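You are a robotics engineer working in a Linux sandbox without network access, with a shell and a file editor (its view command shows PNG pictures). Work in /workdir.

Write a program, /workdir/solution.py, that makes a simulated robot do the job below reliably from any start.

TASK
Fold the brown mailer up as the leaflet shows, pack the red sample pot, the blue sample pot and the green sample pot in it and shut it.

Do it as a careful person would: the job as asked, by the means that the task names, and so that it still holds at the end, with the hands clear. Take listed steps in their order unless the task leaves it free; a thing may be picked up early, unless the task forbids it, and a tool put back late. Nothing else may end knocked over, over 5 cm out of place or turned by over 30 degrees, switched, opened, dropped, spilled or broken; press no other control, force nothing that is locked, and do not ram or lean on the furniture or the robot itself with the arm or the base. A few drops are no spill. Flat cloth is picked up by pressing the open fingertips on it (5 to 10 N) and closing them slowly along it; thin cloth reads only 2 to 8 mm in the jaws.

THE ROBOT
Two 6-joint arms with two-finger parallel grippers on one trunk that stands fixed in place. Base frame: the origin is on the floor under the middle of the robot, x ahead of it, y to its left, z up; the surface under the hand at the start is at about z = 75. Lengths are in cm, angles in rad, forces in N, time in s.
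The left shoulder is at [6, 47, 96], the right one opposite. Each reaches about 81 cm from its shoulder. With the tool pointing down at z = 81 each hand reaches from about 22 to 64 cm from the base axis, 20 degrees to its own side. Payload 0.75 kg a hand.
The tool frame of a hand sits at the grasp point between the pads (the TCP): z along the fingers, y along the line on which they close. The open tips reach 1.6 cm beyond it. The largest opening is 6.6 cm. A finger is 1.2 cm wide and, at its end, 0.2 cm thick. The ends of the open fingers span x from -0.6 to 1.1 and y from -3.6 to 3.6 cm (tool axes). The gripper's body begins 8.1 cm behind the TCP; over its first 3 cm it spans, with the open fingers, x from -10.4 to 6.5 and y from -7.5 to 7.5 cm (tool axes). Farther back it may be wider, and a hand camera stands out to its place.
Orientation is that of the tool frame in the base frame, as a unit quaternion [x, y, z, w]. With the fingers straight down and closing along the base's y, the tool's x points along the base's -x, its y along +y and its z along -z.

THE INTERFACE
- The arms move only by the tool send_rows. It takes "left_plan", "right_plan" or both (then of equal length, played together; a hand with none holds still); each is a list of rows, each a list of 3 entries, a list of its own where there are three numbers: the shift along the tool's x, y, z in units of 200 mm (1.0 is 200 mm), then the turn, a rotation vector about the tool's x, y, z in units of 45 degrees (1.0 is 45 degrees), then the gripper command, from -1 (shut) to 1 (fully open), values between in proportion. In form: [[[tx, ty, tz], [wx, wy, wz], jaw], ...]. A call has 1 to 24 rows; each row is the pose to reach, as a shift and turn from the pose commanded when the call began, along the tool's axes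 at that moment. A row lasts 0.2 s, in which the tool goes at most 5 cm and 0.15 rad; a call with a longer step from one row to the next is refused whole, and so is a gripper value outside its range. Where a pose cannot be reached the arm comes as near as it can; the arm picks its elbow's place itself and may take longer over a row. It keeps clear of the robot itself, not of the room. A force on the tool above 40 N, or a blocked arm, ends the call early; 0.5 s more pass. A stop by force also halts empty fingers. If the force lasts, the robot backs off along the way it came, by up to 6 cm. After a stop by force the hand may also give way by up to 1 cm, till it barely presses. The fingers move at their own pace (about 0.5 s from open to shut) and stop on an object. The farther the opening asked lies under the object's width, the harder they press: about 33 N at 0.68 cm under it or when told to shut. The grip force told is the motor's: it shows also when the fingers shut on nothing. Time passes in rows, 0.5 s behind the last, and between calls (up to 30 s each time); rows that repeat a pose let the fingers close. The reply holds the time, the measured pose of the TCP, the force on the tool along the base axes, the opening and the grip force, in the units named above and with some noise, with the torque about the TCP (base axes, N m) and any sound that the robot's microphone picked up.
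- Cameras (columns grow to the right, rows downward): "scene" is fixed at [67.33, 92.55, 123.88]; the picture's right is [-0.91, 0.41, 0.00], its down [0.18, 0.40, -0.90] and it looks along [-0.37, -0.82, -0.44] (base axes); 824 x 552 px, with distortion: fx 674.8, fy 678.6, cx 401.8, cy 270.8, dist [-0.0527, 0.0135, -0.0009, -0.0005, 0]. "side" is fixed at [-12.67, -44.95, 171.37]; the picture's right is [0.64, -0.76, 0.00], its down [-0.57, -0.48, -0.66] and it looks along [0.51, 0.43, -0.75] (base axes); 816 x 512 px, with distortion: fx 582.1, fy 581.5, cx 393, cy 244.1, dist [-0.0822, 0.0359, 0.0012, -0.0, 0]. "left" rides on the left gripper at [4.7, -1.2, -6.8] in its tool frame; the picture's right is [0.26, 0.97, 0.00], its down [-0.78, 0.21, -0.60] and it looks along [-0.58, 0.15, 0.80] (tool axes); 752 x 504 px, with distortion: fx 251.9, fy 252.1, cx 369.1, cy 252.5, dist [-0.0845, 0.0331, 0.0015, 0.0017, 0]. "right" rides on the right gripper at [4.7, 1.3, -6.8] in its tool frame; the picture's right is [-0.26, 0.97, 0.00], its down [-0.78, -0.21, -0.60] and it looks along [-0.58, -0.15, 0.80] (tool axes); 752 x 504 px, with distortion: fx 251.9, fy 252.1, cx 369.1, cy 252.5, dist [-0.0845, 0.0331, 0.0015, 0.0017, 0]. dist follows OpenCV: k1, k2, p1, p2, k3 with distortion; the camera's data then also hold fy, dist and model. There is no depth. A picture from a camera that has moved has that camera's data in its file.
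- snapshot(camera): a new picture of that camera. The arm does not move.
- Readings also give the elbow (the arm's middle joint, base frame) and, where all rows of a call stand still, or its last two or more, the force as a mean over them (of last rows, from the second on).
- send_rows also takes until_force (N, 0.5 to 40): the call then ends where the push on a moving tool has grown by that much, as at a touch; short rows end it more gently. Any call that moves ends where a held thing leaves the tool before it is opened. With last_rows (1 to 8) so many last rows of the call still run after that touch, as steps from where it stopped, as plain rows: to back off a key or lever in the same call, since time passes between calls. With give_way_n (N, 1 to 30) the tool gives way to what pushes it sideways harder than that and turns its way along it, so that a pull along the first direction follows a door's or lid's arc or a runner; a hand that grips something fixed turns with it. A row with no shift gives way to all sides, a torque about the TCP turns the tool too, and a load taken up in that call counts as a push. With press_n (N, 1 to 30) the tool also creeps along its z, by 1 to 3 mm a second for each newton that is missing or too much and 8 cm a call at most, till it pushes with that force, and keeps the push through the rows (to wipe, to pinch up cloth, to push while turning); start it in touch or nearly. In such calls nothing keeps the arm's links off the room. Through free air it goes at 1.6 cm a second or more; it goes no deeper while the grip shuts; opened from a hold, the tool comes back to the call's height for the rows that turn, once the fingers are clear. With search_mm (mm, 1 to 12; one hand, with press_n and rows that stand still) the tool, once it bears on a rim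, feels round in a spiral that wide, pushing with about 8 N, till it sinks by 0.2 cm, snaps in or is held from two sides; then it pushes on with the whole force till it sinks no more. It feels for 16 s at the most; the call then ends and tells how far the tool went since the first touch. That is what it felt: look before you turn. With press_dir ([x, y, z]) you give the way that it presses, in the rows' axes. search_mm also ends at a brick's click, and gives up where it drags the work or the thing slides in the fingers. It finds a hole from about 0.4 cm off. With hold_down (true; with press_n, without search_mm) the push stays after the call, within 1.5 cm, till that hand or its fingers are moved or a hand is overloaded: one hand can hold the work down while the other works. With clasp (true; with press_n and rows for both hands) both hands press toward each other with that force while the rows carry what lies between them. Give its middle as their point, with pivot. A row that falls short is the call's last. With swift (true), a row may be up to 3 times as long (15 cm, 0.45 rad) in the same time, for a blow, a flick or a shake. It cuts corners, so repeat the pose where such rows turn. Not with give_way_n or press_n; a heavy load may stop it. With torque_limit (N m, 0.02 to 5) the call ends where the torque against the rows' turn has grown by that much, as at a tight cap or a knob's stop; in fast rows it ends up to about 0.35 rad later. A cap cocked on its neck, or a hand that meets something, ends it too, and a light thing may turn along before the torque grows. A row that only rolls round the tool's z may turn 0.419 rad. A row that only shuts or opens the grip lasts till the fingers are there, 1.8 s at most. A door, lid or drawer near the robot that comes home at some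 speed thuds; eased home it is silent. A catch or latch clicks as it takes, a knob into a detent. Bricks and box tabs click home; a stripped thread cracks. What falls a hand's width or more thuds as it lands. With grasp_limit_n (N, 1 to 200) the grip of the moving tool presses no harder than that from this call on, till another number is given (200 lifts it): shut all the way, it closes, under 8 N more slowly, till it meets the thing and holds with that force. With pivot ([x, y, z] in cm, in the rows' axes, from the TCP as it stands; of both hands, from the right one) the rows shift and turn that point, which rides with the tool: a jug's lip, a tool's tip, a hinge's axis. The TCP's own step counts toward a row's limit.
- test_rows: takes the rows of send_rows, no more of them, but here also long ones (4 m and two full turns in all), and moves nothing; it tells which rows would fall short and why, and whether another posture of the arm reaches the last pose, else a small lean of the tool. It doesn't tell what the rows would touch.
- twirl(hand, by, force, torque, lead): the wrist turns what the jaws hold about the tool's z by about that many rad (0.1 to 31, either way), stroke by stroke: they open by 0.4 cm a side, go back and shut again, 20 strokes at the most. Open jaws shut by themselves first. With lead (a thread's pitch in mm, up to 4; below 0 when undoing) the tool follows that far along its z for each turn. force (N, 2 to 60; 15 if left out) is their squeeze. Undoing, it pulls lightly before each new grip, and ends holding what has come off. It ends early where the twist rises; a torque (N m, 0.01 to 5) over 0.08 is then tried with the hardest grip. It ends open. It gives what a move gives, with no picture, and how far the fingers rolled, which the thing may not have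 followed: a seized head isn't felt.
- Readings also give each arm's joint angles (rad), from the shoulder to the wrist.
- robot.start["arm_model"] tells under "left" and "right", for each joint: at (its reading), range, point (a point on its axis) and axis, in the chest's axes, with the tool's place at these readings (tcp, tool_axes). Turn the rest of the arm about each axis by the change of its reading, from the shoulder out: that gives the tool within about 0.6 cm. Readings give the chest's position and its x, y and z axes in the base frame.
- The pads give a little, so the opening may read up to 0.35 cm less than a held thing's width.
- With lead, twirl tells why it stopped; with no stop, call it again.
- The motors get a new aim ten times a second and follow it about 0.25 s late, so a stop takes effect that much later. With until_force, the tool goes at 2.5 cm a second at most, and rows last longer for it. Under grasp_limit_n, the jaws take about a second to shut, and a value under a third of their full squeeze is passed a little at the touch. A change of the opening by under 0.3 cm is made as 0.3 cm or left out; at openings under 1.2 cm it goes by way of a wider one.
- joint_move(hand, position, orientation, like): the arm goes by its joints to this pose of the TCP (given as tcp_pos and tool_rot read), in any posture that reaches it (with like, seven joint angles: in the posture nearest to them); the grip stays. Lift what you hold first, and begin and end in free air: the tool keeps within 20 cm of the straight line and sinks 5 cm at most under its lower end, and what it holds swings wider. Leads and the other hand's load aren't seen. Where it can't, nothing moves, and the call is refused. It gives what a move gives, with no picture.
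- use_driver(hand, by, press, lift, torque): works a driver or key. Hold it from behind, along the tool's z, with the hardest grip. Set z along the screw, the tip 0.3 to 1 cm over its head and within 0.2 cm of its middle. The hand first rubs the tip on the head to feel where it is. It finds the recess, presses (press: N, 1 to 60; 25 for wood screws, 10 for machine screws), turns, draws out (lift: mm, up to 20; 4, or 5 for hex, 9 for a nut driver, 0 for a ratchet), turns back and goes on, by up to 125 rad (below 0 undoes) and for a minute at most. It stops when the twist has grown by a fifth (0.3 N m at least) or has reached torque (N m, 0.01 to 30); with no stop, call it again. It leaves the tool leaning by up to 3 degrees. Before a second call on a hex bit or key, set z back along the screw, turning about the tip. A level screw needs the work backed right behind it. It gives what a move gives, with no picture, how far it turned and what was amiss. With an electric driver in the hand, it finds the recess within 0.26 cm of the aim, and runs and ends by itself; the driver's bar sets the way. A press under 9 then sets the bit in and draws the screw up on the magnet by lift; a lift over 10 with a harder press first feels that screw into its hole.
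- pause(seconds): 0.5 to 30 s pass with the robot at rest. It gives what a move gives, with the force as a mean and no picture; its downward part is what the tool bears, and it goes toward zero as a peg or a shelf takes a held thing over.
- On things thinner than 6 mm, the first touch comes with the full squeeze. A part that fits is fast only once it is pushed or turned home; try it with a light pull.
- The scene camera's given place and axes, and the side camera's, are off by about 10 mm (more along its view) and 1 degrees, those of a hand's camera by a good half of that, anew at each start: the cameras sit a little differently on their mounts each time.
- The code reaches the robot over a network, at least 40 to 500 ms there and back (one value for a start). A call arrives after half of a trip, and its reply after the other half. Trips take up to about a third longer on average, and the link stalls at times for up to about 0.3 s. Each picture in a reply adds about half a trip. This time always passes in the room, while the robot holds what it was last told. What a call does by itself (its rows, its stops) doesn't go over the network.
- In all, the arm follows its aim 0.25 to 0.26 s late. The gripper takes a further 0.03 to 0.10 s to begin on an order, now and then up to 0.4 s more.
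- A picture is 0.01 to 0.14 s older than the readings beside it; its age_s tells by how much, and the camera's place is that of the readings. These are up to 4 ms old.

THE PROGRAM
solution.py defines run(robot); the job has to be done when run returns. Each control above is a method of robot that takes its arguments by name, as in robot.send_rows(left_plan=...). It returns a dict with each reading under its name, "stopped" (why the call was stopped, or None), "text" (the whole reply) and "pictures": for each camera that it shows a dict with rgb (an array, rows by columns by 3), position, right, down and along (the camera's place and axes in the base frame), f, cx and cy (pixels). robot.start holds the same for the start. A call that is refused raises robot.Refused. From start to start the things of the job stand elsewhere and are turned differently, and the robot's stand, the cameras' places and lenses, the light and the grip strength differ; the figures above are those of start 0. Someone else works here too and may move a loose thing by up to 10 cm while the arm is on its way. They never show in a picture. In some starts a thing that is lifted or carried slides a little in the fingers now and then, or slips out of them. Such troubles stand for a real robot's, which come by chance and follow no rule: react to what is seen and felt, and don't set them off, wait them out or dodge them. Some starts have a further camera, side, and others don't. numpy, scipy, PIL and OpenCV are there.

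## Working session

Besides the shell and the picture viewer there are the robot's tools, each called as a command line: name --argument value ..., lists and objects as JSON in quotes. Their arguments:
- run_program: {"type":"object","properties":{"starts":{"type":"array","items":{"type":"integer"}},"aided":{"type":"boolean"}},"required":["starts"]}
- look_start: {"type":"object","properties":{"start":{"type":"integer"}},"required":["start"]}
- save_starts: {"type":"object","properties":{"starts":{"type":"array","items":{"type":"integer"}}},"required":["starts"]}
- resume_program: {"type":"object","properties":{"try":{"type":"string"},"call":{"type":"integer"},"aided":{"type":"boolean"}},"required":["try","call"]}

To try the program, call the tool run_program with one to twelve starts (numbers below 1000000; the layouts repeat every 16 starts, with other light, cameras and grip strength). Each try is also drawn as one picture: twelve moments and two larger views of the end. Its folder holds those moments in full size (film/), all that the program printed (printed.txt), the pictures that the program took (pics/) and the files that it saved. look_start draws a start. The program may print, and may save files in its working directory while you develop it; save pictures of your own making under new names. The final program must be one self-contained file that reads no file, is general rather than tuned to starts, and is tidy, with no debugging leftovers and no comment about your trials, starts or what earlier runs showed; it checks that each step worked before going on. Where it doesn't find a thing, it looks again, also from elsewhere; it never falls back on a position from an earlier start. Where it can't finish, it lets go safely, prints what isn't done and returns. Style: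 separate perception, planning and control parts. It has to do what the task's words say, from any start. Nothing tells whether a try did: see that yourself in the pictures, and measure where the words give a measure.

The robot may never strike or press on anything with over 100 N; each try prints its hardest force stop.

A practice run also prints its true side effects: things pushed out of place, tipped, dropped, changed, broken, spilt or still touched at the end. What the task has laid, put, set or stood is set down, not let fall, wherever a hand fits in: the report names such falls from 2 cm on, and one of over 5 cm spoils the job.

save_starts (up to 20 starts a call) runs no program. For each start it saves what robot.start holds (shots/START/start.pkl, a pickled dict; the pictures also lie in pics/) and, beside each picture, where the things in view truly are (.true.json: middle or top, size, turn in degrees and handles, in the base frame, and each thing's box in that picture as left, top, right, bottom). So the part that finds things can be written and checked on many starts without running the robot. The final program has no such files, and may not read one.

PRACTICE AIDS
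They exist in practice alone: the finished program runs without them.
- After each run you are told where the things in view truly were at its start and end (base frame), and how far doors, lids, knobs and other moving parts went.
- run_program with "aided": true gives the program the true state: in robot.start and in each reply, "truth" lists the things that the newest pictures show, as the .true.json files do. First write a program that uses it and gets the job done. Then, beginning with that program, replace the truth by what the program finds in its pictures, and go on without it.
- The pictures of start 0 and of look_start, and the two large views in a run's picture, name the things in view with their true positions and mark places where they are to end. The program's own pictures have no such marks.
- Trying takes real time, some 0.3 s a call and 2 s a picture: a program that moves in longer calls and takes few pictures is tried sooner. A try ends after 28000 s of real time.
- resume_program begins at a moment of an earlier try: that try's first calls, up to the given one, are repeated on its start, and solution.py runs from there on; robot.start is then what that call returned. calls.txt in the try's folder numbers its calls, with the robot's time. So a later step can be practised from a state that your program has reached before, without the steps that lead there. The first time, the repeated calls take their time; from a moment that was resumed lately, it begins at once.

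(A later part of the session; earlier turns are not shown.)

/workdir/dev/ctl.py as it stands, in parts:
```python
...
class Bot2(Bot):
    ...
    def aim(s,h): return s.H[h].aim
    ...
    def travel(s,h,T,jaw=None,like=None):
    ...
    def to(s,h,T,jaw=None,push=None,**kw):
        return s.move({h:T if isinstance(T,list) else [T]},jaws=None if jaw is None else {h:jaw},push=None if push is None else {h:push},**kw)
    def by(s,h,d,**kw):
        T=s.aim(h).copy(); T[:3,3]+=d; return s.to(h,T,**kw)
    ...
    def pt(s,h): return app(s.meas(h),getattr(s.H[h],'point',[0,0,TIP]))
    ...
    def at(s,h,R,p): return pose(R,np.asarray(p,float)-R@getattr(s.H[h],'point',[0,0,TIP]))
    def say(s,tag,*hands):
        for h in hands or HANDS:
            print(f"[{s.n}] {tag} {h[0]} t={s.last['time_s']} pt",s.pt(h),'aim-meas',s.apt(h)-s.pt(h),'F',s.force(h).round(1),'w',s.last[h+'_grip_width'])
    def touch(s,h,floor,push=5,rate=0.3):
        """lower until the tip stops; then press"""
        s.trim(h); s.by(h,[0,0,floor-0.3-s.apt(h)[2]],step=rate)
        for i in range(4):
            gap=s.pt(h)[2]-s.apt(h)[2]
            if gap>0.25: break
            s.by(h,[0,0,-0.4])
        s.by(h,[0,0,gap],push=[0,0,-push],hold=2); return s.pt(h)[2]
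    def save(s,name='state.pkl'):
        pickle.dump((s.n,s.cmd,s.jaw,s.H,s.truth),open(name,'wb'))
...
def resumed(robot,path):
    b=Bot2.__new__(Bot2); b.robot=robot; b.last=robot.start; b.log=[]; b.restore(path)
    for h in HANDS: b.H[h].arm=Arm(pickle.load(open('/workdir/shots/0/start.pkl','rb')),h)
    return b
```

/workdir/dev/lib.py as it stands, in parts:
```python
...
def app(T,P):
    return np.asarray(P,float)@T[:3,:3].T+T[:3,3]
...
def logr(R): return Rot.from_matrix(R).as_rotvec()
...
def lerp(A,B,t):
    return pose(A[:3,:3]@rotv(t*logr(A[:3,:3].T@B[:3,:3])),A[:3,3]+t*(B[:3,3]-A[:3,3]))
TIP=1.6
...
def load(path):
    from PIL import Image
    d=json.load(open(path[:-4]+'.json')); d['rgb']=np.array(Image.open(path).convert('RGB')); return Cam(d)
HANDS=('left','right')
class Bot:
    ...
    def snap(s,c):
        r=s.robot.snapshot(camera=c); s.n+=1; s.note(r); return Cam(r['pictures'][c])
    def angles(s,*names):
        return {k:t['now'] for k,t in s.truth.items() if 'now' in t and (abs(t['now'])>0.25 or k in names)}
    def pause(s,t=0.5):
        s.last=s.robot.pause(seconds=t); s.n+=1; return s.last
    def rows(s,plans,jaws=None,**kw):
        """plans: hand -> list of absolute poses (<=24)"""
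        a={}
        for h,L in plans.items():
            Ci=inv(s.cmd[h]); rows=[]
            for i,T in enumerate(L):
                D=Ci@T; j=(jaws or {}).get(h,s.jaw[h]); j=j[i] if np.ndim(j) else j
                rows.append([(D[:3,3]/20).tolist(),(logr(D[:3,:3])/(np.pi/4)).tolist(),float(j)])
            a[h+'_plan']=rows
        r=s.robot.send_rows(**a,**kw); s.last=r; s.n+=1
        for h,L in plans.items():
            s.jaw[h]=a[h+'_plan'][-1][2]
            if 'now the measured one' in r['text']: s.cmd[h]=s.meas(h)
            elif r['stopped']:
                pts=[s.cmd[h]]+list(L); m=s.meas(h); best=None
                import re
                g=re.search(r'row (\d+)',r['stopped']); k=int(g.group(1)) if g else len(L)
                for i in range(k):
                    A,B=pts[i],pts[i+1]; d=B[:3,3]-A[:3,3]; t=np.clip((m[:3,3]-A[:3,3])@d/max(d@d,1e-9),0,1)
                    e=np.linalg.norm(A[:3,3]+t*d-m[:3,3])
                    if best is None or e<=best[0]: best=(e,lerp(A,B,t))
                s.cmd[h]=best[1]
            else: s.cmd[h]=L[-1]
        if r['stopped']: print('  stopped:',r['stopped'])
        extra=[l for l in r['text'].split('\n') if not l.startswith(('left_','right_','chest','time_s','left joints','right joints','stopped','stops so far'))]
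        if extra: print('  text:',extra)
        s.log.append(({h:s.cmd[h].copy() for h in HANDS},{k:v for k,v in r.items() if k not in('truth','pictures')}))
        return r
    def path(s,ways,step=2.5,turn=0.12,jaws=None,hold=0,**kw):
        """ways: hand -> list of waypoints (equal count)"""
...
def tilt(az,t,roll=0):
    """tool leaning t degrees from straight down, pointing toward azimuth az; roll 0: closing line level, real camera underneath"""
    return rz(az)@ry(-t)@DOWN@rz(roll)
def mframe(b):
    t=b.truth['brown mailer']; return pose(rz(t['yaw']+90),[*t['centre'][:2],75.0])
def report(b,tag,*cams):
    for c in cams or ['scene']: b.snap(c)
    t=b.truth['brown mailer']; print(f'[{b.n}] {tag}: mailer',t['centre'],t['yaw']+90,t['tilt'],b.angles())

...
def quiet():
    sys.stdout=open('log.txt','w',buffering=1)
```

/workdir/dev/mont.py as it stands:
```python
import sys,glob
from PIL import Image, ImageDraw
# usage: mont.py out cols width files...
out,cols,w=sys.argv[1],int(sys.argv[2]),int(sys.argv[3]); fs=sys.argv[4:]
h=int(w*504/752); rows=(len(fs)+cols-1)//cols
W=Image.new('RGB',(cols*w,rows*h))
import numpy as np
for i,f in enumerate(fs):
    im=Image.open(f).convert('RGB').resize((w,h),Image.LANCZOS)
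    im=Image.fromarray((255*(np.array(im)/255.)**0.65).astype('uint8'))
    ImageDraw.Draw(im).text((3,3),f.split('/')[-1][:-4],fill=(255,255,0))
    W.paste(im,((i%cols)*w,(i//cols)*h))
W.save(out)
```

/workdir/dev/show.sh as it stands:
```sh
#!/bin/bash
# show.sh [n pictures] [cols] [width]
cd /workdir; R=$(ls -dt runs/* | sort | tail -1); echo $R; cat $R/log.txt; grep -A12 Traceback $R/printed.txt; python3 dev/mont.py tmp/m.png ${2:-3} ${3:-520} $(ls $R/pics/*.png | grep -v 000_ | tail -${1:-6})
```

View /workdir/tmp/m.png

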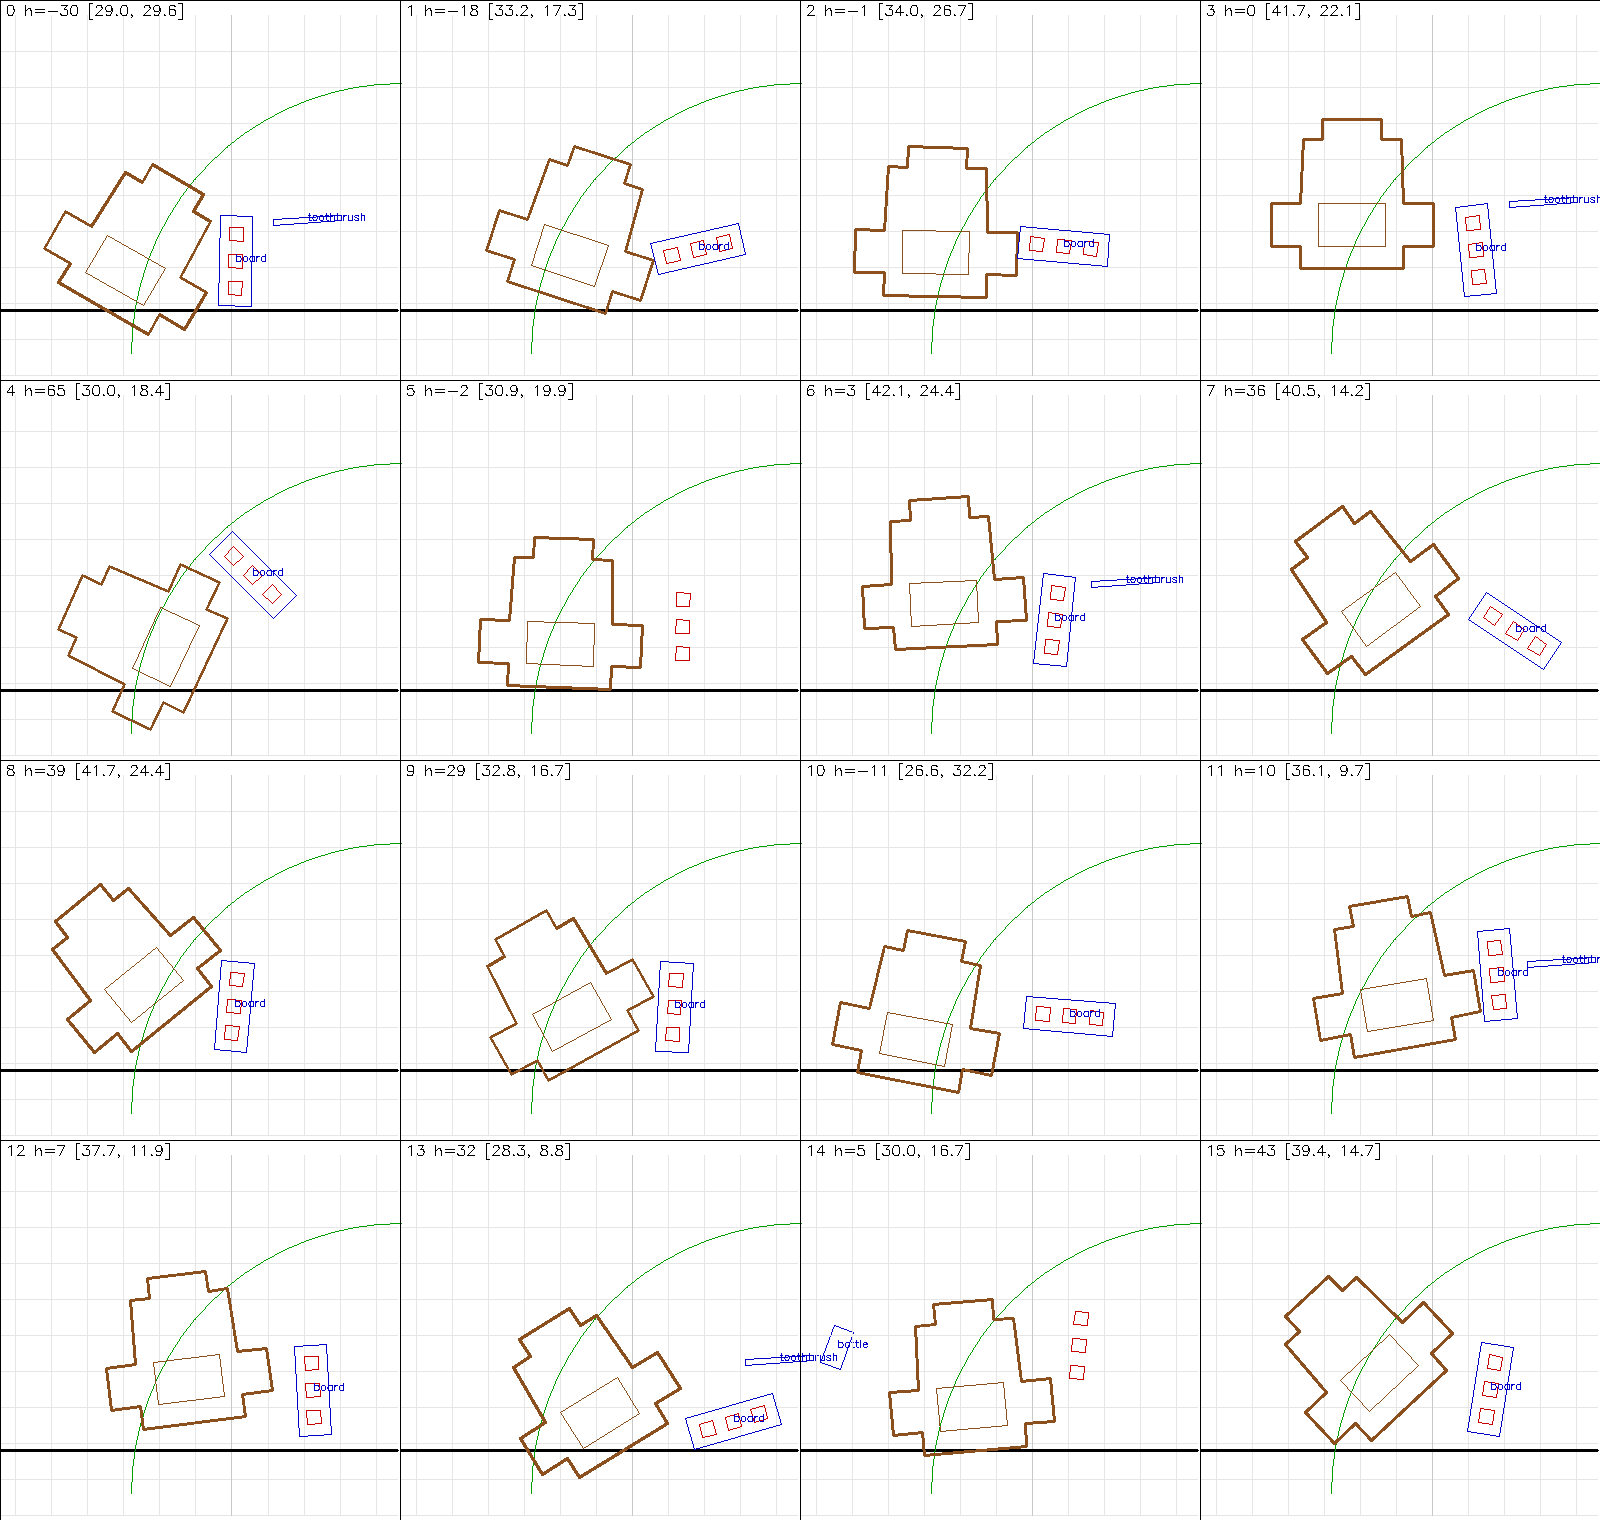

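```bash
cd /workdir && cat runs/006_start12/log.txt | tail -20; tail -30 runs/007_start12/log.txt; cat > solution.py <<'E'
import sys; sys.path.insert(0,'/workdir/dev')
from ctl import *
def run(robot):
    quiet(); b=resumed(robot,'/workdir/runs/006_start12/state.pkl'); M=mframe(b)
    P=lambda *p: app(M,p); U=M[:3,0]; Z=np.array([0,0,1.]); h='left'
    b.by('left',[0,0,4],push=[0,0,0]); b.by('right',[0,0,2],push=[0,0,0])
    R=b.aim('right')[:3,:3]; b.to('right',b.at('right',R,P(3.5,-3,2))); b.touch('right',75.3,15); b.say('hold','right')
    t=15; N=6
    R=M[:3,:3]@tilt(0,t,90); s=-np.sign(R[:,1]@U); print(R)
    b.H[h].point=np.array([0,s*3.3,TIP]); v=-2.0
    if R[1,0]<0: R=M[:3,:3]@tilt(0,t,-90); s=-np.sign(R[:,1]@U); b.H[h].point=np.array([0,s*3.3,TIP])
    b.travel(h,b.at(h,R,P(-14,v,4)),jaw=1)
    b.to(h,[b.at(h,R,P(-13.2,v,1.2))],push=[0,0,0])
    b.touch(h,75,1); b.say('touch',h)
    b.by(h,U*1.6,step=0.3); b.say('in',h)
    p0=b.pt(h); b.to(h,b.at(h,R,p0),push=U*N,hold=2); b.say('push',h); p0=b.pt(h); b.snap(h)
    C=p0+U*6.3
    D=lambda a:-U*np.cos(np.radians(a))+Z*np.sin(np.radians(a))
    for a in [10,20,30,40]:
        b.to(h,b.at(h,R,C+D(a)*6.3),step=0.3,push=-D(a)*N,hold=0); b.say(str(a),h); report(b,str(a),h)
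    b.by(h,-U*3,push=[0,0,0],step=0.6); report(b,'released',h,'scene')
    b.pause(); b.save()
E
```

```text
[7] drag: mailer [43.4, 7.7, 75.2] 5.0 0 {}
[9] above r t=20.4 tip [43.45  2.35 76.18] aim-meas [0.39 0.36 0.82] F [-5.3 -5.9  3.3] w 0.0
[11] touch r t=24.3 tip [43.96  2.84 75.94] aim-meas [-0.13 -0.12  0.03] F [7.3 9.7 9.2] w 0.0
[12] above l t=25.9 tip [29.66 11.43 76.65] aim-meas [-0.15  0.08 -0.15] F [ 0.6 -1.1  2.6] w 0.0
[14] touch l t=29.6 tip [29.43 11.54 75.28] aim-meas [ 0.09 -0.03  0.01] F [-2.2  1.8 17.9] w 0.0
[16] on table: mailer [43.4, 7.5, 75.1] 5.0 0 {}
[18] in l t=33.0 tip [29.44 11.51 75.28] aim-meas [ 0.48 -0.    0.01] F [-8.5  8.2 11. ] w 0.0
[19] in l t=34.4 tip [29.75 11.34 75.3 ] aim-meas [ 0.57  0.16 -0.01] F [-9.9  8.4  9.8] w 0.0
[20] in l t=35.8 tip [30.02 11.23 75.29] aim-meas [ 0.7   0.28 -0.  ] F [-11.4   8.6  12.3] w 0.0
[21] in l t=37.2 tip [30.39 11.12 75.28] aim-meas [0.73 0.39 0.01] F [-10.8   7.1  11. ] w 0.0
[22] in l t=38.5 tip [30.68 11.04 75.27] aim-meas [0.84 0.46 0.02] F [-12.    7.2  11.3] w 0.0
[23] in l t=39.9 tip [31.16 11.12 75.27] aim-meas [0.76 0.38 0.02] F [-10.6   5.2   9.8] w 0.0
[25] pushed: mailer [43.4, 7.4, 75.1] 5.0 0 {}
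[26] up l t=42.0 tip [32.02 11.37 75.51] aim-meas [0.   0.14 0.18] F [-2.2  1.4 -2.7] w 0.0
[27] up l t=43.4 tip [32.17 11.45 75.79] aim-meas [-0.05  0.05  0.3 ] F [-0.9  0.9 -4.1] w 0.0
[28] up l t=44.8 tip [32.26 11.47 76.21] aim-meas [-0.04  0.04  0.28] F [-0.3 -0.2 -4.6] w 0.0
[29] up l t=46.1 tip [32.34 11.52 76.63] aim-meas [-0.02 -0.02  0.26] F [-0.4  1.  -4.4] w 0.0
[30] up l t=47.5 tip [32.45 11.55 77.09] aim-meas [-0.03 -0.05  0.2 ] F [-0.3  0.5 -4.5] w 0.0
[31] up l t=48.9 tip [32.52 11.54 77.42] aim-meas [-0.   -0.04  0.27] F [-0.5  0.6 -4.2] w 0.0
[33] lifted: mailer [43.4, 7.4, 75.1] 5.0 0 {}
[[-0.09  0.94  0.34]
 [ 1.    0.08  0.03]
 [-0.    0.34 -0.94]]
[20] above l t=38.4 pt [29.46 14.47 75.96] aim-meas [-0.01 -0.16  0.24] F [ 0.  -0.1  1.5] w 6.6
[22] touch l t=41.8 pt [29.42 14.38 75.1 ] aim-meas [ 0.04 -0.07 -0.01] F [ 0.8 -0.5 -2.4] w 6.6
[23] on table: mailer [43.4, 7.4, 75.1] 5.0 0 {}
[24] in l t=43.5 pt [29.88 14.16 75.22] aim-meas [ 0.07  0.2  -0.13] F [-3.1  4.5  1.8] w 6.6
[25] in l t=44.9 pt [30.46 14.17 75.26] aim-meas [-0.01  0.23 -0.17] F [-3.6  5.3  1.3] w 6.6
[26] in l t=46.2 pt [30.88 14.23 75.13] aim-meas [ 0.06  0.22 -0.04] F [-3.9  5.2  2.1] w 6.6
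[27] in l t=47.6 pt [31.03 14.18 75.13] aim-meas [ 0.41  0.3  -0.04] F [-7.6  6.4  3. ] w 6.6
[28] in l t=49.1 pt [31.54 14.17 75.18] aim-meas [ 0.4   0.35 -0.09] F [-7.4  5.8  1.9] w 6.6
[29] pushed: mailer [43.7, 7.2, 75.1] 3.0 0 {}
[31] up l t=52.0 pt [31.94 14.39 75.5 ] aim-meas [ 0.1   0.14 -0.02] F [-1.9  1.  -4. ] w 6.6
[32] up l t=53.4 pt [32.06 14.38 75.96] aim-meas [ 0.08  0.16 -0.08] F [-0.7  0.7 -4.7] w 6.6
[33] lifted: mailer [43.8, 7.2, 75.1] 3.0 0 {}
[34] up l t=55.2 pt [32.17 14.37 76.31] aim-meas [ 0.07  0.18 -0.03] F [-0.6  1.1 -4.3] w 6.6
[35] up l t=56.5 pt [32.27 14.38 76.65] aim-meas [0.07 0.18 0.03] F [-0.6  1.  -4.5] w 6.6
[36] lifted: mailer [43.8, 7.2, 75.1] 3.0 0 {}
[37] up l t=58.2 pt [32.41 14.4  76.99] aim-meas [0.03 0.17 0.1 ] F [ 0.2 -0.1 -4.5] w 6.6
[38] up l t=59.6 pt [32.5  14.48 77.5 ] aim-meas [ 0.04  0.1  -0.02] F [-0.3  0.5 -4.4] w 6.6
[39] lifted: mailer [43.8, 7.2, 75.1] 3.0 0 {}
[40] lifted: mailer [43.8, 7.2, 75.1] 3.0 0 {}
```

resume_program --try "006_start12" --call 17 --aided true

```text
start 12: the program crashed; ended at 33 s after 2 calls; force stops 0; side effects: mailer is still touched; picture: runs/014_start12/film.png
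truly, at the start (base frame, cm): brown mailer middle [37.7, 11.9, 75.1], turned -83.0 degrees; red sample pot middle [27.1, -22.8, 77.2], turned -87.0 degrees; brown mailer inside top [38.1, 12.0, 75.3], turned -83.0 degrees; blue sample pot middle [34.6, -22.5, 77.2], turned -87.0 degrees; green sample pot middle [42.1, -22.1, 77.2], turned -87.0 degrees; brown mailer front wall middle [28.8, 10.9, 75.1], turned to 0.0 degrees (shut 90.0, open 0.0); brown mailer right front ear middle [30.2, -0.7, 75.1], turned to -0.0 degrees (shut 90.0, open 0.0); sample board middle [34.6, -22.5, 75.2], turned -87.0 degrees; brown mailer right outer wall middle [39.2, -0.5, 75.1], turned to -0.0 degrees (shut 90.0, open 0.0); brown mailer right wall top middle [39.6, -4.0, 75.1], turned to 0.0 degrees (shut 90.0, open 0.0); brown mailer back wall middle [46.8, 13.0, 75.1], turned to -0.0 degrees (shut 90.0, open 0.0); brown mailer right inner wall middle [40.0, -7.4, 75.1], turned to 0.0 degrees (shut 90.0, open 0.0); brown mailer right back ear middle [48.0, 1.4, 75.1], turned to 0.0 degrees (shut 90.0, open 0.0); brown mailer left front ear middle [27.5, 22.4, 75.1], turned to -0.0 degrees (shut 90.0, open 0.0); brown mailer left outer wall middle [36.3, 24.3, 75.1], turned to -0.0 degrees (shut 90.0, open 0.0); brown mailer left back ear middle [45.3, 24.5, 75.1], turned to 0.0 degrees (shut 90.0, open 0.0)
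truly, at the end (base frame, cm): brown mailer middle [43.4, 7.5, 75.1], turned -85.0 degrees; red sample pot middle [27.1, -22.8, 77.2], turned -87.0 degrees; brown mailer inside top [43.8, 7.5, 75.3], turned -85.0 degrees; blue sample pot middle [34.6, -22.5, 77.2], turned -87.0 degrees; green sample pot middle [42.1, -22.1, 77.2], turned -87.0 degrees; brown mailer right outer wall middle [44.6, -5.0, 75.2], turned to 0.2 degrees (shut 90.0, open 0.0); brown mailer front wall middle [34.4, 6.7, 75.2], turned to 0.1 degrees (shut 90.0, open 0.0); brown mailer left front ear middle [33.5, 18.2, 75.2], turned to 0.0 degrees (shut 90.0, open 0.0); brown mailer right front ear middle [35.6, -4.9, 75.2], turned to 0.0 degrees (shut 90.0, open 0.0); brown mailer right wall top middle [44.9, -8.4, 75.2], turned to -0.0 degrees (shut 90.0, open 0.0); brown mailer back wall middle [52.4, 8.3, 75.1], turned to 0.0 degrees (shut 90.0, open 0.0); brown mailer right back ear middle [53.4, -3.3, 75.2], turned to 0.2 degrees (shut 90.0, open 0.0); brown mailer right inner wall middle [45.2, -11.8, 75.2], turned to -0.0 degrees (shut 90.0, open 0.0); brown mailer left outer wall middle [42.3, 19.9, 75.1], turned to 0.0 degrees (shut 90.0, open 0.0); brown mailer left wall top middle [41.9, 23.4, 75.2], turned to 0.0 degrees (shut 90.0, open 0.0); brown mailer left back ear middle [51.2, 19.9, 75.2], turned to 0.0 degrees (shut 90.0, open 0.0)
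truly, parts that move: brown mailer front wall turns from 90 (shut) to 0 (open) degrees: 0 at the start, 0 to 0.1 on the way, 0.1 at the end; brown mailer right front ear turns from 90 (shut) to 0 (open) degrees: -0 at the start, -0 to -0 on the way, 0 at the end; brown mailer right outer wall turns from 90 (shut) to 0 (open) degrees: -0 at the start, -0 to 0.2 on the way, 0.2 at the end; brown mailer right wall top turns from 90 (shut) to 0 (open) degrees: 0 at the start, 0 to 0 on the way, -0 at the end; brown mailer back wall turns from 90 (shut) to 0 (open) degrees: -0 at the start, -0 to -0 on the way, 0 at the end; brown mailer right inner wall turns from 90 (shut) to 0 (open) degrees: 0 at the start, 0 to 0 on the way, -0 at the end; brown mailer right back ear turns from 90 (shut) to 0 (open) degrees: 0 at the start, 0 to 0.2 on the way, 0.2 at the end; brown mailer left front ear turns from 90 (shut) to 0 (open) degrees: -0 at the start, -0 to -0 on the way, 0 at the end
Traceback (most recent call last):
  File "solution.py", line 6, in run
    b.by('left',[0,0,4],push=[0,0,0]); b.by('right',[0,0,2],push=[0,0,0])
                                       ~~~~^^^^^^^^^^^^^^^^^^^^^^^^^^^^^^
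  File "/workdir/dev/ctl.py", line 55, in by
    T=s.aim(h).copy(); T[:3,3]+=d; return s.to(h,T,**kw)
                                          ~~~~^^^^^^^^^^
  File "/workdir/dev/ctl.py", line 53, in to
    return s.move({h:T if isinstance(T,list) else [T]},jaws=None if jaw is None else {h:jaw},push=None if push is None else {h:push},**kw)
           ~~~~~~^^^^^^^^^^^^^^^^^^^^^^^^^^^^^^^^^^^^^^^^^^^^^^^^^^^^^^^^^^^^^^^^^^^^^^^^^^^^^^^^^^^^^^^^^^^^^^^^^^^^^^^^^^^^^^^^^^^^^^^^^
  File "/workdir/dev/ctl.py", line 29, in move
    r=s.rows({h:out[h][i:i+24] for h in ways},jaws,**kw)
  File "/workdir/dev/lib.py", line 70, in rows
    r=s.robot.send_rows(**a,**kw); s.last=r; s.n+=1
Refused: row 1 steps farther than a row can; nothing moved
```

```bash
cd /workdir && dev/show.sh 6
```

```text
runs/014_start12
Traceback (most recent call last):
  File "solution.py", line 6, in run
    b.by('left',[0,0,4],push=[0,0,0]); b.by('right',[0,0,2],push=[0,0,0])
                                       ~~~~^^^^^^^^^^^^^^^^^^^^^^^^^^^^^^
  File "/workdir/dev/ctl.py", line 55, in by
    T=s.aim(h).copy(); T[:3,3]+=d; return s.to(h,T,**kw)
                                          ~~~~^^^^^^^^^^
  File "/workdir/dev/ctl.py", line 53, in to
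    return s.move({h:T if isinstance(T,list) else [T]},jaws=None if jaw is None else {h:jaw},push=None if push is None else {h:push},**kw)ls: cannot access 'runs/014_start12/pics/*.png': No such file or directory
Traceback (most recent call last):
AttributeError: '_idat' object has no attribute 'fileno'

During handling of the above exception, another exception occurred:

Traceback (most recent call last):
  File "/workdir/dev/mont.py", line 13, in <module>
    W.save(out)
    ~~~~~~^^^^^
ValueError: cannot write empty image
```

View /workdir/tmp/m.png

```bash
cd /workdir && python3 - <<'E'
s=open('dev/lib.py').read()
s=s.replace('''        a={}
        for h,L in plans.items():
            Ci=inv''','''        a={}; cur={h:s.cmd[h] for h in plans}; out={h:[] for h in plans}
        for i in range(len(next(iter(plans.values())))):
            k=max(int(np.ceil(max(np.linalg.norm(plans[h][i][:3,3]-cur[h][:3,3])/4.8,np.linalg.norm(logr(cur[h][:3,:3].T@plans[h][i][:3,:3]))/0.145,0.01))) for h in plans)
            for h in plans: out[h]+=[lerp(cur[h],plans[h][i],(j+1)/k) for j in range(k)]; cur[h]=plans[h][i]
        plans=out
        if len(next(iter(plans.values())))>24:
            r=s.rows({h:L[:24] for h,L in plans.items()},jaws,**kw)
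            return r if r['stopped'] else s.rows({h:L[24:] for h,L in plans.items()},jaws,**kw)
        for h,L in plans.items():
            Ci=inv''')
open('dev/lib.py','w').write(s)
E
python3 -c "
import sys; sys.path.insert(0,'dev')
from ctl import *
n,cmd,jaw,H,tr=pickle.load(open('runs/006_start12/state.pkl','rb'))
for h in HANDS: print(H[h].q,H[h].push,H[h].bias,cmd[h],H[h].aim)
"; sed -i 's/python3 dev\/mont.py tmp\/m.png/python3 dev\/mont.py tmp\/m.png/; s/| tail -${1:-6})/| tail -${1:-6}) 2>\/dev\/null/' dev/show.sh
```

```text
[ 1.15  0.54  1.91 -0.56  0.65  1.68] [ 0.   0.  -1.5] [-0.    0.   -0.    0.01 -0.   -0.01] [[-0.94 -0.09  0.32 28.48]
 [-0.08  1.    0.05 11.86]
 [-0.32  0.02 -0.95 75.75]
 [ 0.    0.    0.    1.  ]] [[-0.94 -0.09  0.34 28.97]
 [-0.08  1.    0.03 11.46]
 [-0.34 -0.   -0.94 76.79]
 [ 0.    0.    0.    1.  ]]
[ 0.83  0.87  1.32  0.61  0.48 -0.96] [ 0.  0. -8.] [-0.   -0.01 -0.01  0.01 -0.   -0.  ] [[-0.19 -0.97  0.12 42.76]
 [-0.83  0.23  0.52  0.9 ]
 [-0.53  0.   -0.85 75.03]
 [ 0.    0.    0.    1.  ]] [[-0.21 -0.97  0.15 43.6 ]
 [-0.79  0.26  0.55  1.83]
 [-0.57  0.   -0.82 77.29]
 [ 0.    0.    0.    1.  ]]
```

resume_program --try "006_start12" --call 17 --aided true

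```text
start 12: the program ran to its end; ended at 65 s after 24 calls; force stops 0; side effects: mailer is still touched; picture: runs/015_start12/film.png
truly, at the start (base frame, cm): brown mailer middle [37.7, 11.9, 75.1], turned -83.0 degrees; red sample pot middle [27.1, -22.8, 77.2], turned -87.0 degrees; brown mailer inside top [38.1, 12.0, 75.3], turned -83.0 degrees; blue sample pot middle [34.6, -22.5, 77.2], turned -87.0 degrees; green sample pot middle [42.1, -22.1, 77.2], turned -87.0 degrees; brown mailer front wall middle [28.8, 10.9, 75.1], turned to 0.0 degrees (shut 90.0, open 0.0); brown mailer right front ear middle [30.2, -0.7, 75.1], turned to -0.0 degrees (shut 90.0, open 0.0); sample board middle [34.6, -22.5, 75.2], turned -87.0 degrees; brown mailer right outer wall middle [39.2, -0.5, 75.1], turned to -0.0 degrees (shut 90.0, open 0.0); brown mailer right wall top middle [39.6, -4.0, 75.1], turned to 0.0 degrees (shut 90.0, open 0.0); brown mailer back wall middle [46.8, 13.0, 75.1], turned to -0.0 degrees (shut 90.0, open 0.0); brown mailer right inner wall middle [40.0, -7.4, 75.1], turned to 0.0 degrees (shut 90.0, open 0.0); brown mailer right back ear middle [48.0, 1.4, 75.1], turned to 0.0 degrees (shut 90.0, open 0.0); brown mailer left front ear middle [27.5, 22.4, 75.1], turned to -0.0 degrees (shut 90.0, open 0.0); brown mailer left outer wall middle [36.3, 24.3, 75.1], turned to -0.0 degrees (shut 90.0, open 0.0); brown mailer left back ear middle [45.3, 24.5, 75.1], turned to 0.0 degrees (shut 90.0, open 0.0)
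truly, at the end (base frame, cm): brown mailer middle [46.4, 6.3, 75.1], turned -95.0 degrees; red sample pot middle [27.1, -22.8, 77.2], turned -87.0 degrees; brown mailer inside top [46.8, 6.2, 75.3], turned -95.0 degrees; blue sample pot middle [34.6, -22.5, 77.2], turned -87.0 degrees; green sample pot middle [42.1, -22.1, 77.2], turned -87.0 degrees; brown mailer front wall middle [37.4, 7.1, 75.5], turned to 6.9 degrees (shut 90.0, open 0.0); brown mailer back wall middle [55.4, 5.4, 75.2], turned to 0.1 degrees (shut 90.0, open 0.0); brown mailer right outer wall middle [45.3, -6.2, 75.2], turned to 0.6 degrees (shut 90.0, open 0.0); brown mailer right back ear middle [54.3, -6.1, 75.2], turned to 0.6 degrees (shut 90.0, open 0.0); brown mailer right front ear middle [36.5, -4.5, 75.5], turned to 0.3 degrees (shut 90.0, open 0.0); brown mailer right wall top middle [45.0, -9.7, 75.2], turned to -0.0 degrees (shut 90.0, open 0.0); brown mailer left front ear middle [38.6, 18.6, 75.5], turned to 0.1 degrees (shut 90.0, open 0.0); brown mailer left outer wall middle [47.5, 18.7, 75.2], turned to 0.4 degrees (shut 90.0, open 0.0); brown mailer right inner wall middle [44.7, -13.1, 75.3], turned to -0.1 degrees (shut 90.0, open 0.0); brown mailer lid middle [64.3, 4.7, 75.2], turned to -0.1 degrees (shut 90.0, open 0.0); brown mailer left back ear middle [56.3, 17.0, 75.2], turned to 0.1 degrees (shut 90.0, open 0.0)
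truly, parts that move: brown mailer front wall turns from 90 (shut) to 0 (open) degrees: 0 at the start, 0 to 25.9 on the way, 6.9 at the end; brown mailer right front ear turns from 90 (shut) to 0 (open) degrees: -0 at the start, -0 to 0.3 on the way, 0.3 at the end; brown mailer right outer wall turns from 90 (shut) to 0 (open) degrees: -0 at the start, -0 to 0.8 on the way, 0.6 at the end; brown mailer right wall top turns from 90 (shut) to 0 (open) degrees: 0 at the start, 0 to 0 on the way, -0 at the end; brown mailer back wall turns from 90 (shut) to 0 (open) degrees: -0 at the start, -0 to 0.1 on the way, 0.1 at the end; brown mailer right inner wall turns from 90 (shut) to 0 (open) degrees: 0 at the start, -0.1 to 0 on the way, -0.1 at the end; brown mailer right back ear turns from 90 (shut) to 0 (open) degrees: 0 at the start, 0 to 0.6 on the way, 0.6 at the end; brown mailer left front ear turns from 90 (shut) to 0 (open) degrees: -0 at the start, -0 to 0.1 on the way, 0.1 at the end
```

```bash
cd /workdir && dev/show.sh 6
```

```text
runs/015_start12
[22] hold r t=39.8 pt [47.35  4.39 75.88] aim-meas [-0.2   0.43  0.1 ] F [ 8.1 12.3 17.4] w 0.0
[[-0.09  0.96  0.26]
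 [ 1.    0.08  0.02]
 [-0.    0.26 -0.97]]
  travel left [ 1.11  0.63  1.5  -0.3   0.93 -0.2 ]
[26] touch l t=48.2 pt [30.58  4.23 75.07] aim-meas [-0.15  0.12  0.  ] F [ 4.3 -8.4 -0.1] w 6.58
[27] in l t=50.4 pt [31.01  4.26 75.06] aim-meas [1.01 0.24 0.01] F [-13.5  13.1   8.7] w 6.5
[28] push l t=51.8 pt [32.49  4.9  75.06] aim-meas [-1.48 -0.64  0.01] F [-12.2  -9.8  -1. ] w 6.58
[30] 10 l t=54.3 pt [34.19  6.25 75.31] aim-meas [-1.6  -1.34  0.84] F [-14.5   1.4  -3.8] w 6.6
[31] 10: mailer [46.2, 6.3, 75.1] -4.0 0 {'front wall': 2.3, 'right front ear': 0.3, 'right outer wall': 0.7, 'right back ear': 0.6, 'left outer wall': 0.3}
[32] 20 l t=56.2 pt [34.4   6.47 75.95] aim-meas [-1.53 -1.54  1.26] F [-13.9   0.1  -4.6] w 6.6
[33] 20: mailer [46.4, 6.3, 75.1] -5.0 0 {'front wall': 8.2, 'right front ear': 0.3, 'right outer wall': 0.6, 'right back ear': 0.6, 'left outer wall': 0.4}
[34] 30 l t=58.1 pt [34.57  6.49 76.65] aim-meas [-1.24 -1.52  1.55] F [-13.2   0.9  -5.1] w 6.6
[35] 30: mailer [46.4, 6.3, 75.1] -5.0 0 {'front wall': 14.6, 'right front ear': 0.3, 'right outer wall': 0.6, 'right back ear': 0.6, 'left outer wall': 0.4}
[36] 40 l t=60.1 pt [34.96  6.47 77.76] aim-meas [-1.01 -1.44  1.35] F [-11.9   1.   -2.2] w 6.6
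[37] 40: mailer [46.4, 6.3, 75.1] -5.0 0 {'front wall': 25.9, 'right front ear': 0.3, 'right outer wall': 0.6, 'right back ear': 0.6, 'left outer wall': 0.4}
[40] released: mailer [46.4, 6.3, 75.1] -5.0 0 {'front wall': 6.9, 'right front ear': 0.3, 'right outer wall': 0.6, 'right back ear': 0.6, 'left outer wall': 0.4}
```

View /workdir/tmp/m.png

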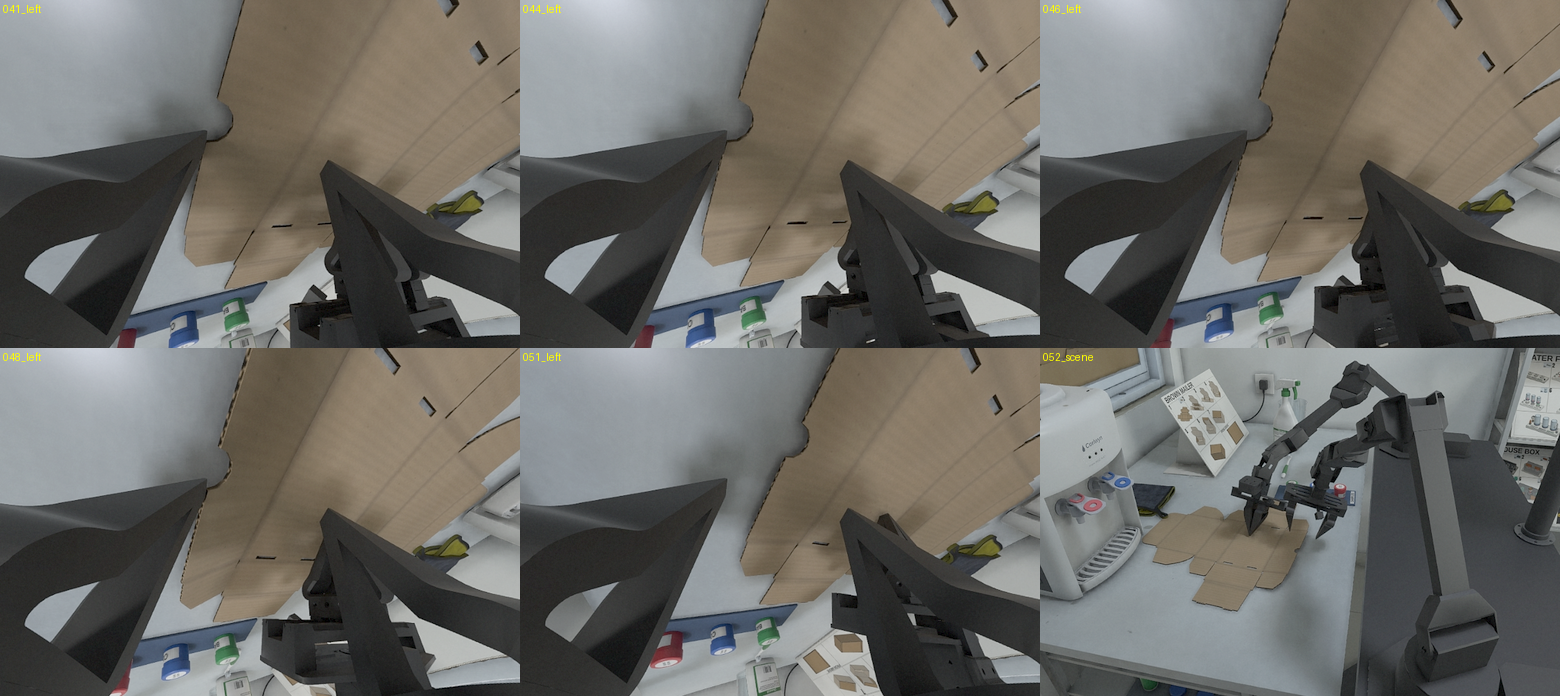

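```bash
cd /workdir && tail -3 runs/015_start12/calls.txt; cat > solution.py <<'E'
import sys; sys.path.insert(0,'/workdir/dev')
from ctl import *
def run(robot):
    quiet(); b=resumed(robot,'/workdir/runs/015_start12/state.pkl'); M=mframe(b)
    P=lambda *p: app(M,p); U=M[:3,0]; Z=np.array([0,0,1.]); h='left'
    b.by('right',[0,0,0],push=[0,0,-22]); b.say('hold','right')
    t=40; v=-2.5
    R=M[:3,:3]@tilt(0,t,90)
    if R[1,0]<0: R=M[:3,:3]@tilt(0,t,-90)
    b.to(h,b.at(h,R,P(-14,v,2)))
    b.to(h,[b.at(h,R,P(-13.2,v,1.0))],push=[0,0,0])
    b.touch(h,75,0.5); b.say('touch',h)
    b.by(h,U*1.4,step=0.3); b.say('in',h); report(b,'in',h)
    C=P(-5.9,v,0.15)
    D=lambda a:-U*np.cos(np.radians(a))+Z*np.sin(np.radians(a))
    cur=5
    for top in [45,60,90,120,150,170]:
        r=5.0
        b.to(h,[b.at(h,R,C+D(a)*r) for a in np.arange(cur,top+1,5)],step=0.6,hold=2); b.say(str(top),h); report(b,f'at {top}',h)
        a1=b.angles()['front wall']; cur=max(10,top*0.4-10)
        b.to(h,[b.at(h,R,C+D(a)*r) for a in np.arange(top,cur-1,-5)],step=0.8,hold=0); report(b,'released',h)
        M=mframe(b); C=P(-5.9,v,0.15); U=M[:3,0]
    b.pause(5); report(b,'5 s',h); b.pause(20); report(b,'25 s',h,'scene')
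    b.pause(); b.save()
E
```

```text
39 63.0 s snapshot
40 63.4 s snapshot
41 64.7 s pause
```

resume_program --try "015_start12" --call 41 --aided true

```text
start 12: the program ran to its end; ended at 162 s after 39 calls; force stops 2, the hardest at 40 N; side effects: mailer is still touched; picture: runs/016_start12/film.png
truly, at the start (base frame, cm): brown mailer middle [37.7, 11.9, 75.1], turned -83.0 degrees; red sample pot middle [27.1, -22.8, 77.2], turned -87.0 degrees; brown mailer inside top [38.1, 12.0, 75.3], turned -83.0 degrees; blue sample pot middle [34.6, -22.5, 77.2], turned -87.0 degrees; green sample pot middle [42.1, -22.1, 77.2], turned -87.0 degrees; brown mailer front wall middle [28.8, 10.9, 75.1], turned to 0.0 degrees (shut 90.0, open 0.0); brown mailer right front ear middle [30.2, -0.7, 75.1], turned to -0.0 degrees (shut 90.0, open 0.0); sample board middle [34.6, -22.5, 75.2], turned -87.0 degrees; brown mailer right outer wall middle [39.2, -0.5, 75.1], turned to -0.0 degrees (shut 90.0, open 0.0); brown mailer right wall top middle [39.6, -4.0, 75.1], turned to 0.0 degrees (shut 90.0, open 0.0); brown mailer back wall middle [46.8, 13.0, 75.1], turned to -0.0 degrees (shut 90.0, open 0.0); brown mailer right inner wall middle [40.0, -7.4, 75.1], turned to 0.0 degrees (shut 90.0, open 0.0); brown mailer right back ear middle [48.0, 1.4, 75.1], turned to 0.0 degrees (shut 90.0, open 0.0); brown mailer left front ear middle [27.5, 22.4, 75.1], turned to -0.0 degrees (shut 90.0, open 0.0); brown mailer left outer wall middle [36.3, 24.3, 75.1], turned to -0.0 degrees (shut 90.0, open 0.0); brown mailer left back ear middle [45.3, 24.5, 75.1], turned to 0.0 degrees (shut 90.0, open 0.0)
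truly, at the end (base frame, cm): brown mailer middle [48.4, 4.5, 75.1], turned -93.0 degrees; red sample pot middle [27.3, -23.0, 77.2], turned -90.0 degrees; brown mailer inside top [48.8, 4.5, 75.3], turned -93.0 degrees; blue sample pot middle [34.8, -23.0, 77.2], turned -90.0 degrees; green sample pot middle [42.3, -23.0, 77.2], turned -90.0 degrees; brown mailer front wall middle [41.9, 4.9, 78.2], turned to 78.2 degrees (shut 90.0, open 0.0); brown mailer back wall middle [57.5, 4.1, 75.1], turned to -0.0 degrees (shut 90.0, open 0.0); brown mailer right outer wall middle [47.8, -7.9, 75.2], turned to 0.0 degrees (shut 90.0, open 0.0); brown mailer right back ear middle [56.7, -7.5, 75.2], turned to 1.0 degrees (shut 90.0, open 0.0); brown mailer right front ear middle [41.2, -6.7, 78.1], turned to -1.6 degrees (shut 90.0, open 0.0); brown mailer right wall top middle [47.6, -11.4, 75.2], turned to 0.1 degrees (shut 90.0, open 0.0); brown mailer left front ear middle [42.5, 16.5, 78.1], turned to -1.6 degrees (shut 90.0, open 0.0); brown mailer right inner wall middle [47.4, -14.8, 75.2], turned to 0.0 degrees (shut 90.0, open 0.0); brown mailer lid middle [66.4, 3.6, 75.2], turned to 0.0 degrees (shut 90.0, open 0.0); brown mailer right lid wing middle [65.9, -6.9, 75.2], turned to 0.0 degrees (shut 90.0, open 0.0); brown mailer left back ear middle [58.0, 15.7, 75.2], turned to 0.1 degrees (shut 90.0, open 0.0)
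truly, parts that move: brown mailer front wall turns from 90 (shut) to 0 (open) degrees: 0 at the start, 0 to 138.2 on the way, 78.2 at the end; brown mailer right front ear turns from 90 (shut) to 0 (open) degrees: -0 at the start, -6.9 to 0.3 on the way, -1.6 at the end; brown mailer right outer wall turns from 90 (shut) to 0 (open) degrees: -0 at the start, -0 to 0.8 on the way, 0 at the end; brown mailer right wall top turns from 90 (shut) to 0 (open) degrees: 0 at the start, -0.1 to 0.1 on the way, 0.1 at the end; brown mailer back wall turns from 90 (shut) to 0 (open) degrees: -0 at the start, -0 to 0.1 on the way, -0 at the end; brown mailer right inner wall turns from 90 (shut) to 0 (open) degrees: 0 at the start, -0.2 to 0 on the way, 0 at the end; brown mailer right back ear turns from 90 (shut) to 0 (open) degrees: 0 at the start, 0 to 1.3 on the way, 1 at the end; brown mailer left front ear turns from 90 (shut) to 0 (open) degrees: -0 at the start, -6.9 to 0.1 on the way, -1.6 at the end
```

```bash
cd /workdir && dev/show.sh 12 4 390
```

```text
runs/016_start12
[42] hold r t=65.9 pt [48.71  2.91 75.84] aim-meas [-1.56  1.91  0.15] F [10.4  6.1 26.9] w 0.0
[46] touch l t=72.3 pt [33.2   4.92 75.17] aim-meas [-0.17  0.04 -0.01] F [ 2.2 -2.7 -1.4] w 6.58
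[47] in l t=74.2 pt [33.92  4.56 75.16] aim-meas [0.5  0.28 0.  ] F [-6.4  5.9  7. ] w 6.6
[48] in: mailer [46.3, 6.2, 75.1] -5.0 0 {'front wall': 6.9, 'right outer wall': 0.6, 'right back ear': 0.6, 'left outer wall': 0.4}
[49] 45 l t=77.8 pt [35.58  4.63 77.23] aim-meas [ 1.2  -0.    1.45] F [-7.4  2.6 -5.3] w 6.6
[50] at 45: mailer [46.3, 6.2, 75.1] -5.0 0 {'front wall': 27.2, 'right outer wall': 0.6, 'right back ear': 0.6, 'left outer wall': 0.4}
[52] released: mailer [46.3, 6.2, 75.1] -5.0 0 {'front wall': 13.5, 'right outer wall': 0.6, 'right back ear': 0.6, 'left outer wall': 0.4}
[53] 60 l t=84.3 pt [36.79  4.36 78.12] aim-meas [0.93 0.08 1.36] F [-4.5  1.  -6. ] w 6.6
[54] at 60: mailer [46.3, 6.2, 75.1] -5.0 0 {'front wall': 41.3, 'right outer wall': 0.6, 'right back ear': 0.6, 'left outer wall': 0.4}
[56] released: mailer [46.3, 6.2, 75.1] -5.0 0 {'front wall': 18.9, 'right outer wall': 0.6, 'right back ear': 0.6, 'left outer wall': 0.4}
[57] 90 l t=92.1 pt [39.52  4.15 79.64] aim-meas [0.6  0.08 0.51] F [-8.4  9.2  2.5] w 6.6
[58] at 90: mailer [46.3, 6.2, 75.1] -5.0 0 {'front wall': 78.1, 'right outer wall': 0.6, 'right back ear': 0.6, 'left outer wall': 0.4}
[60] released: mailer [46.3, 6.2, 75.1] -5.0 0 {'front wall': 39.3, 'right outer wall': 0.6, 'right back ear': 0.6, 'left outer wall': 0.4}
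[61] 120 l t=101.2 pt [41.44  3.58 79.26] aim-meas [0.95 0.45 0.38] F [-12.6  10.3   4.1] w 6.6
[62] at 120: mailer [46.3, 6.2, 75.1] -5.0 0 {'front wall': 104.3, 'right outer wall': 0.6, 'right back ear': 0.6, 'left outer wall': 0.4}
[64] released: mailer [46.2, 6.1, 75.1] -5.0 0 {'front wall': 54.8, 'right outer wall': 0.6, 'right back ear': 0.6, 'left outer wall': 0.4}
  stopped: stopped in row 24 (left hand): the force on the tool passed its limit at 40 N (the readings are from after the stop) (hand on the other arm); the commanded pose is now the measured one
[65] 150 l t=111.5 pt [42.66  2.79 78.89] aim-meas [0. 0. 0.] F [-1.4 -0.4  2.2] w 6.6
[66] at 150: mailer [47.1, 5.4, 75.1] -5.0 0 {'front wall': 109.7, 'right outer wall': 0.5, 'right back ear': 1.3}
[68] released: mailer [48.3, 5.2, 75.1] -5.0 0 {'front wall': 60.3, 'right back ear': 1.1}
  stopped: stopped in row 6 (left hand): the force on the tool passed its limit at 40 N (the readings are from after the stop) (hand on the other arm); the commanded pose is now the measured one
[70] 170 l t=125.1 pt [45.85  1.21 77.85] aim-meas [0. 0. 0.] F [-26.6  21.1  19.4] w 6.55
[71] at 170: mailer [48.5, 4.2, 75.1] -2.0 0 {'front wall': 138.2, 'right front ear': -6.9, 'right back ear': 1.1, 'left front ear': -6.9}
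[74] released: mailer [48.4, 4.5, 75.1] -3.0 0 {'front wall': 78.2, 'right front ear': -1.6, 'right back ear': 1.1, 'left front ear': -1.6}
[76] 5 s: mailer [48.4, 4.5, 75.1] -3.0 0 {'front wall': 78.2, 'right front ear': -1.6, 'right back ear': 1.0, 'left front ear': -1.6}
[79] 25 s: mailer [48.4, 4.5, 75.1] -3.0 0 {'front wall': 78.2, 'right front ear': -1.6, 'right back ear': 1.0, 'left front ear': -1.6}
```

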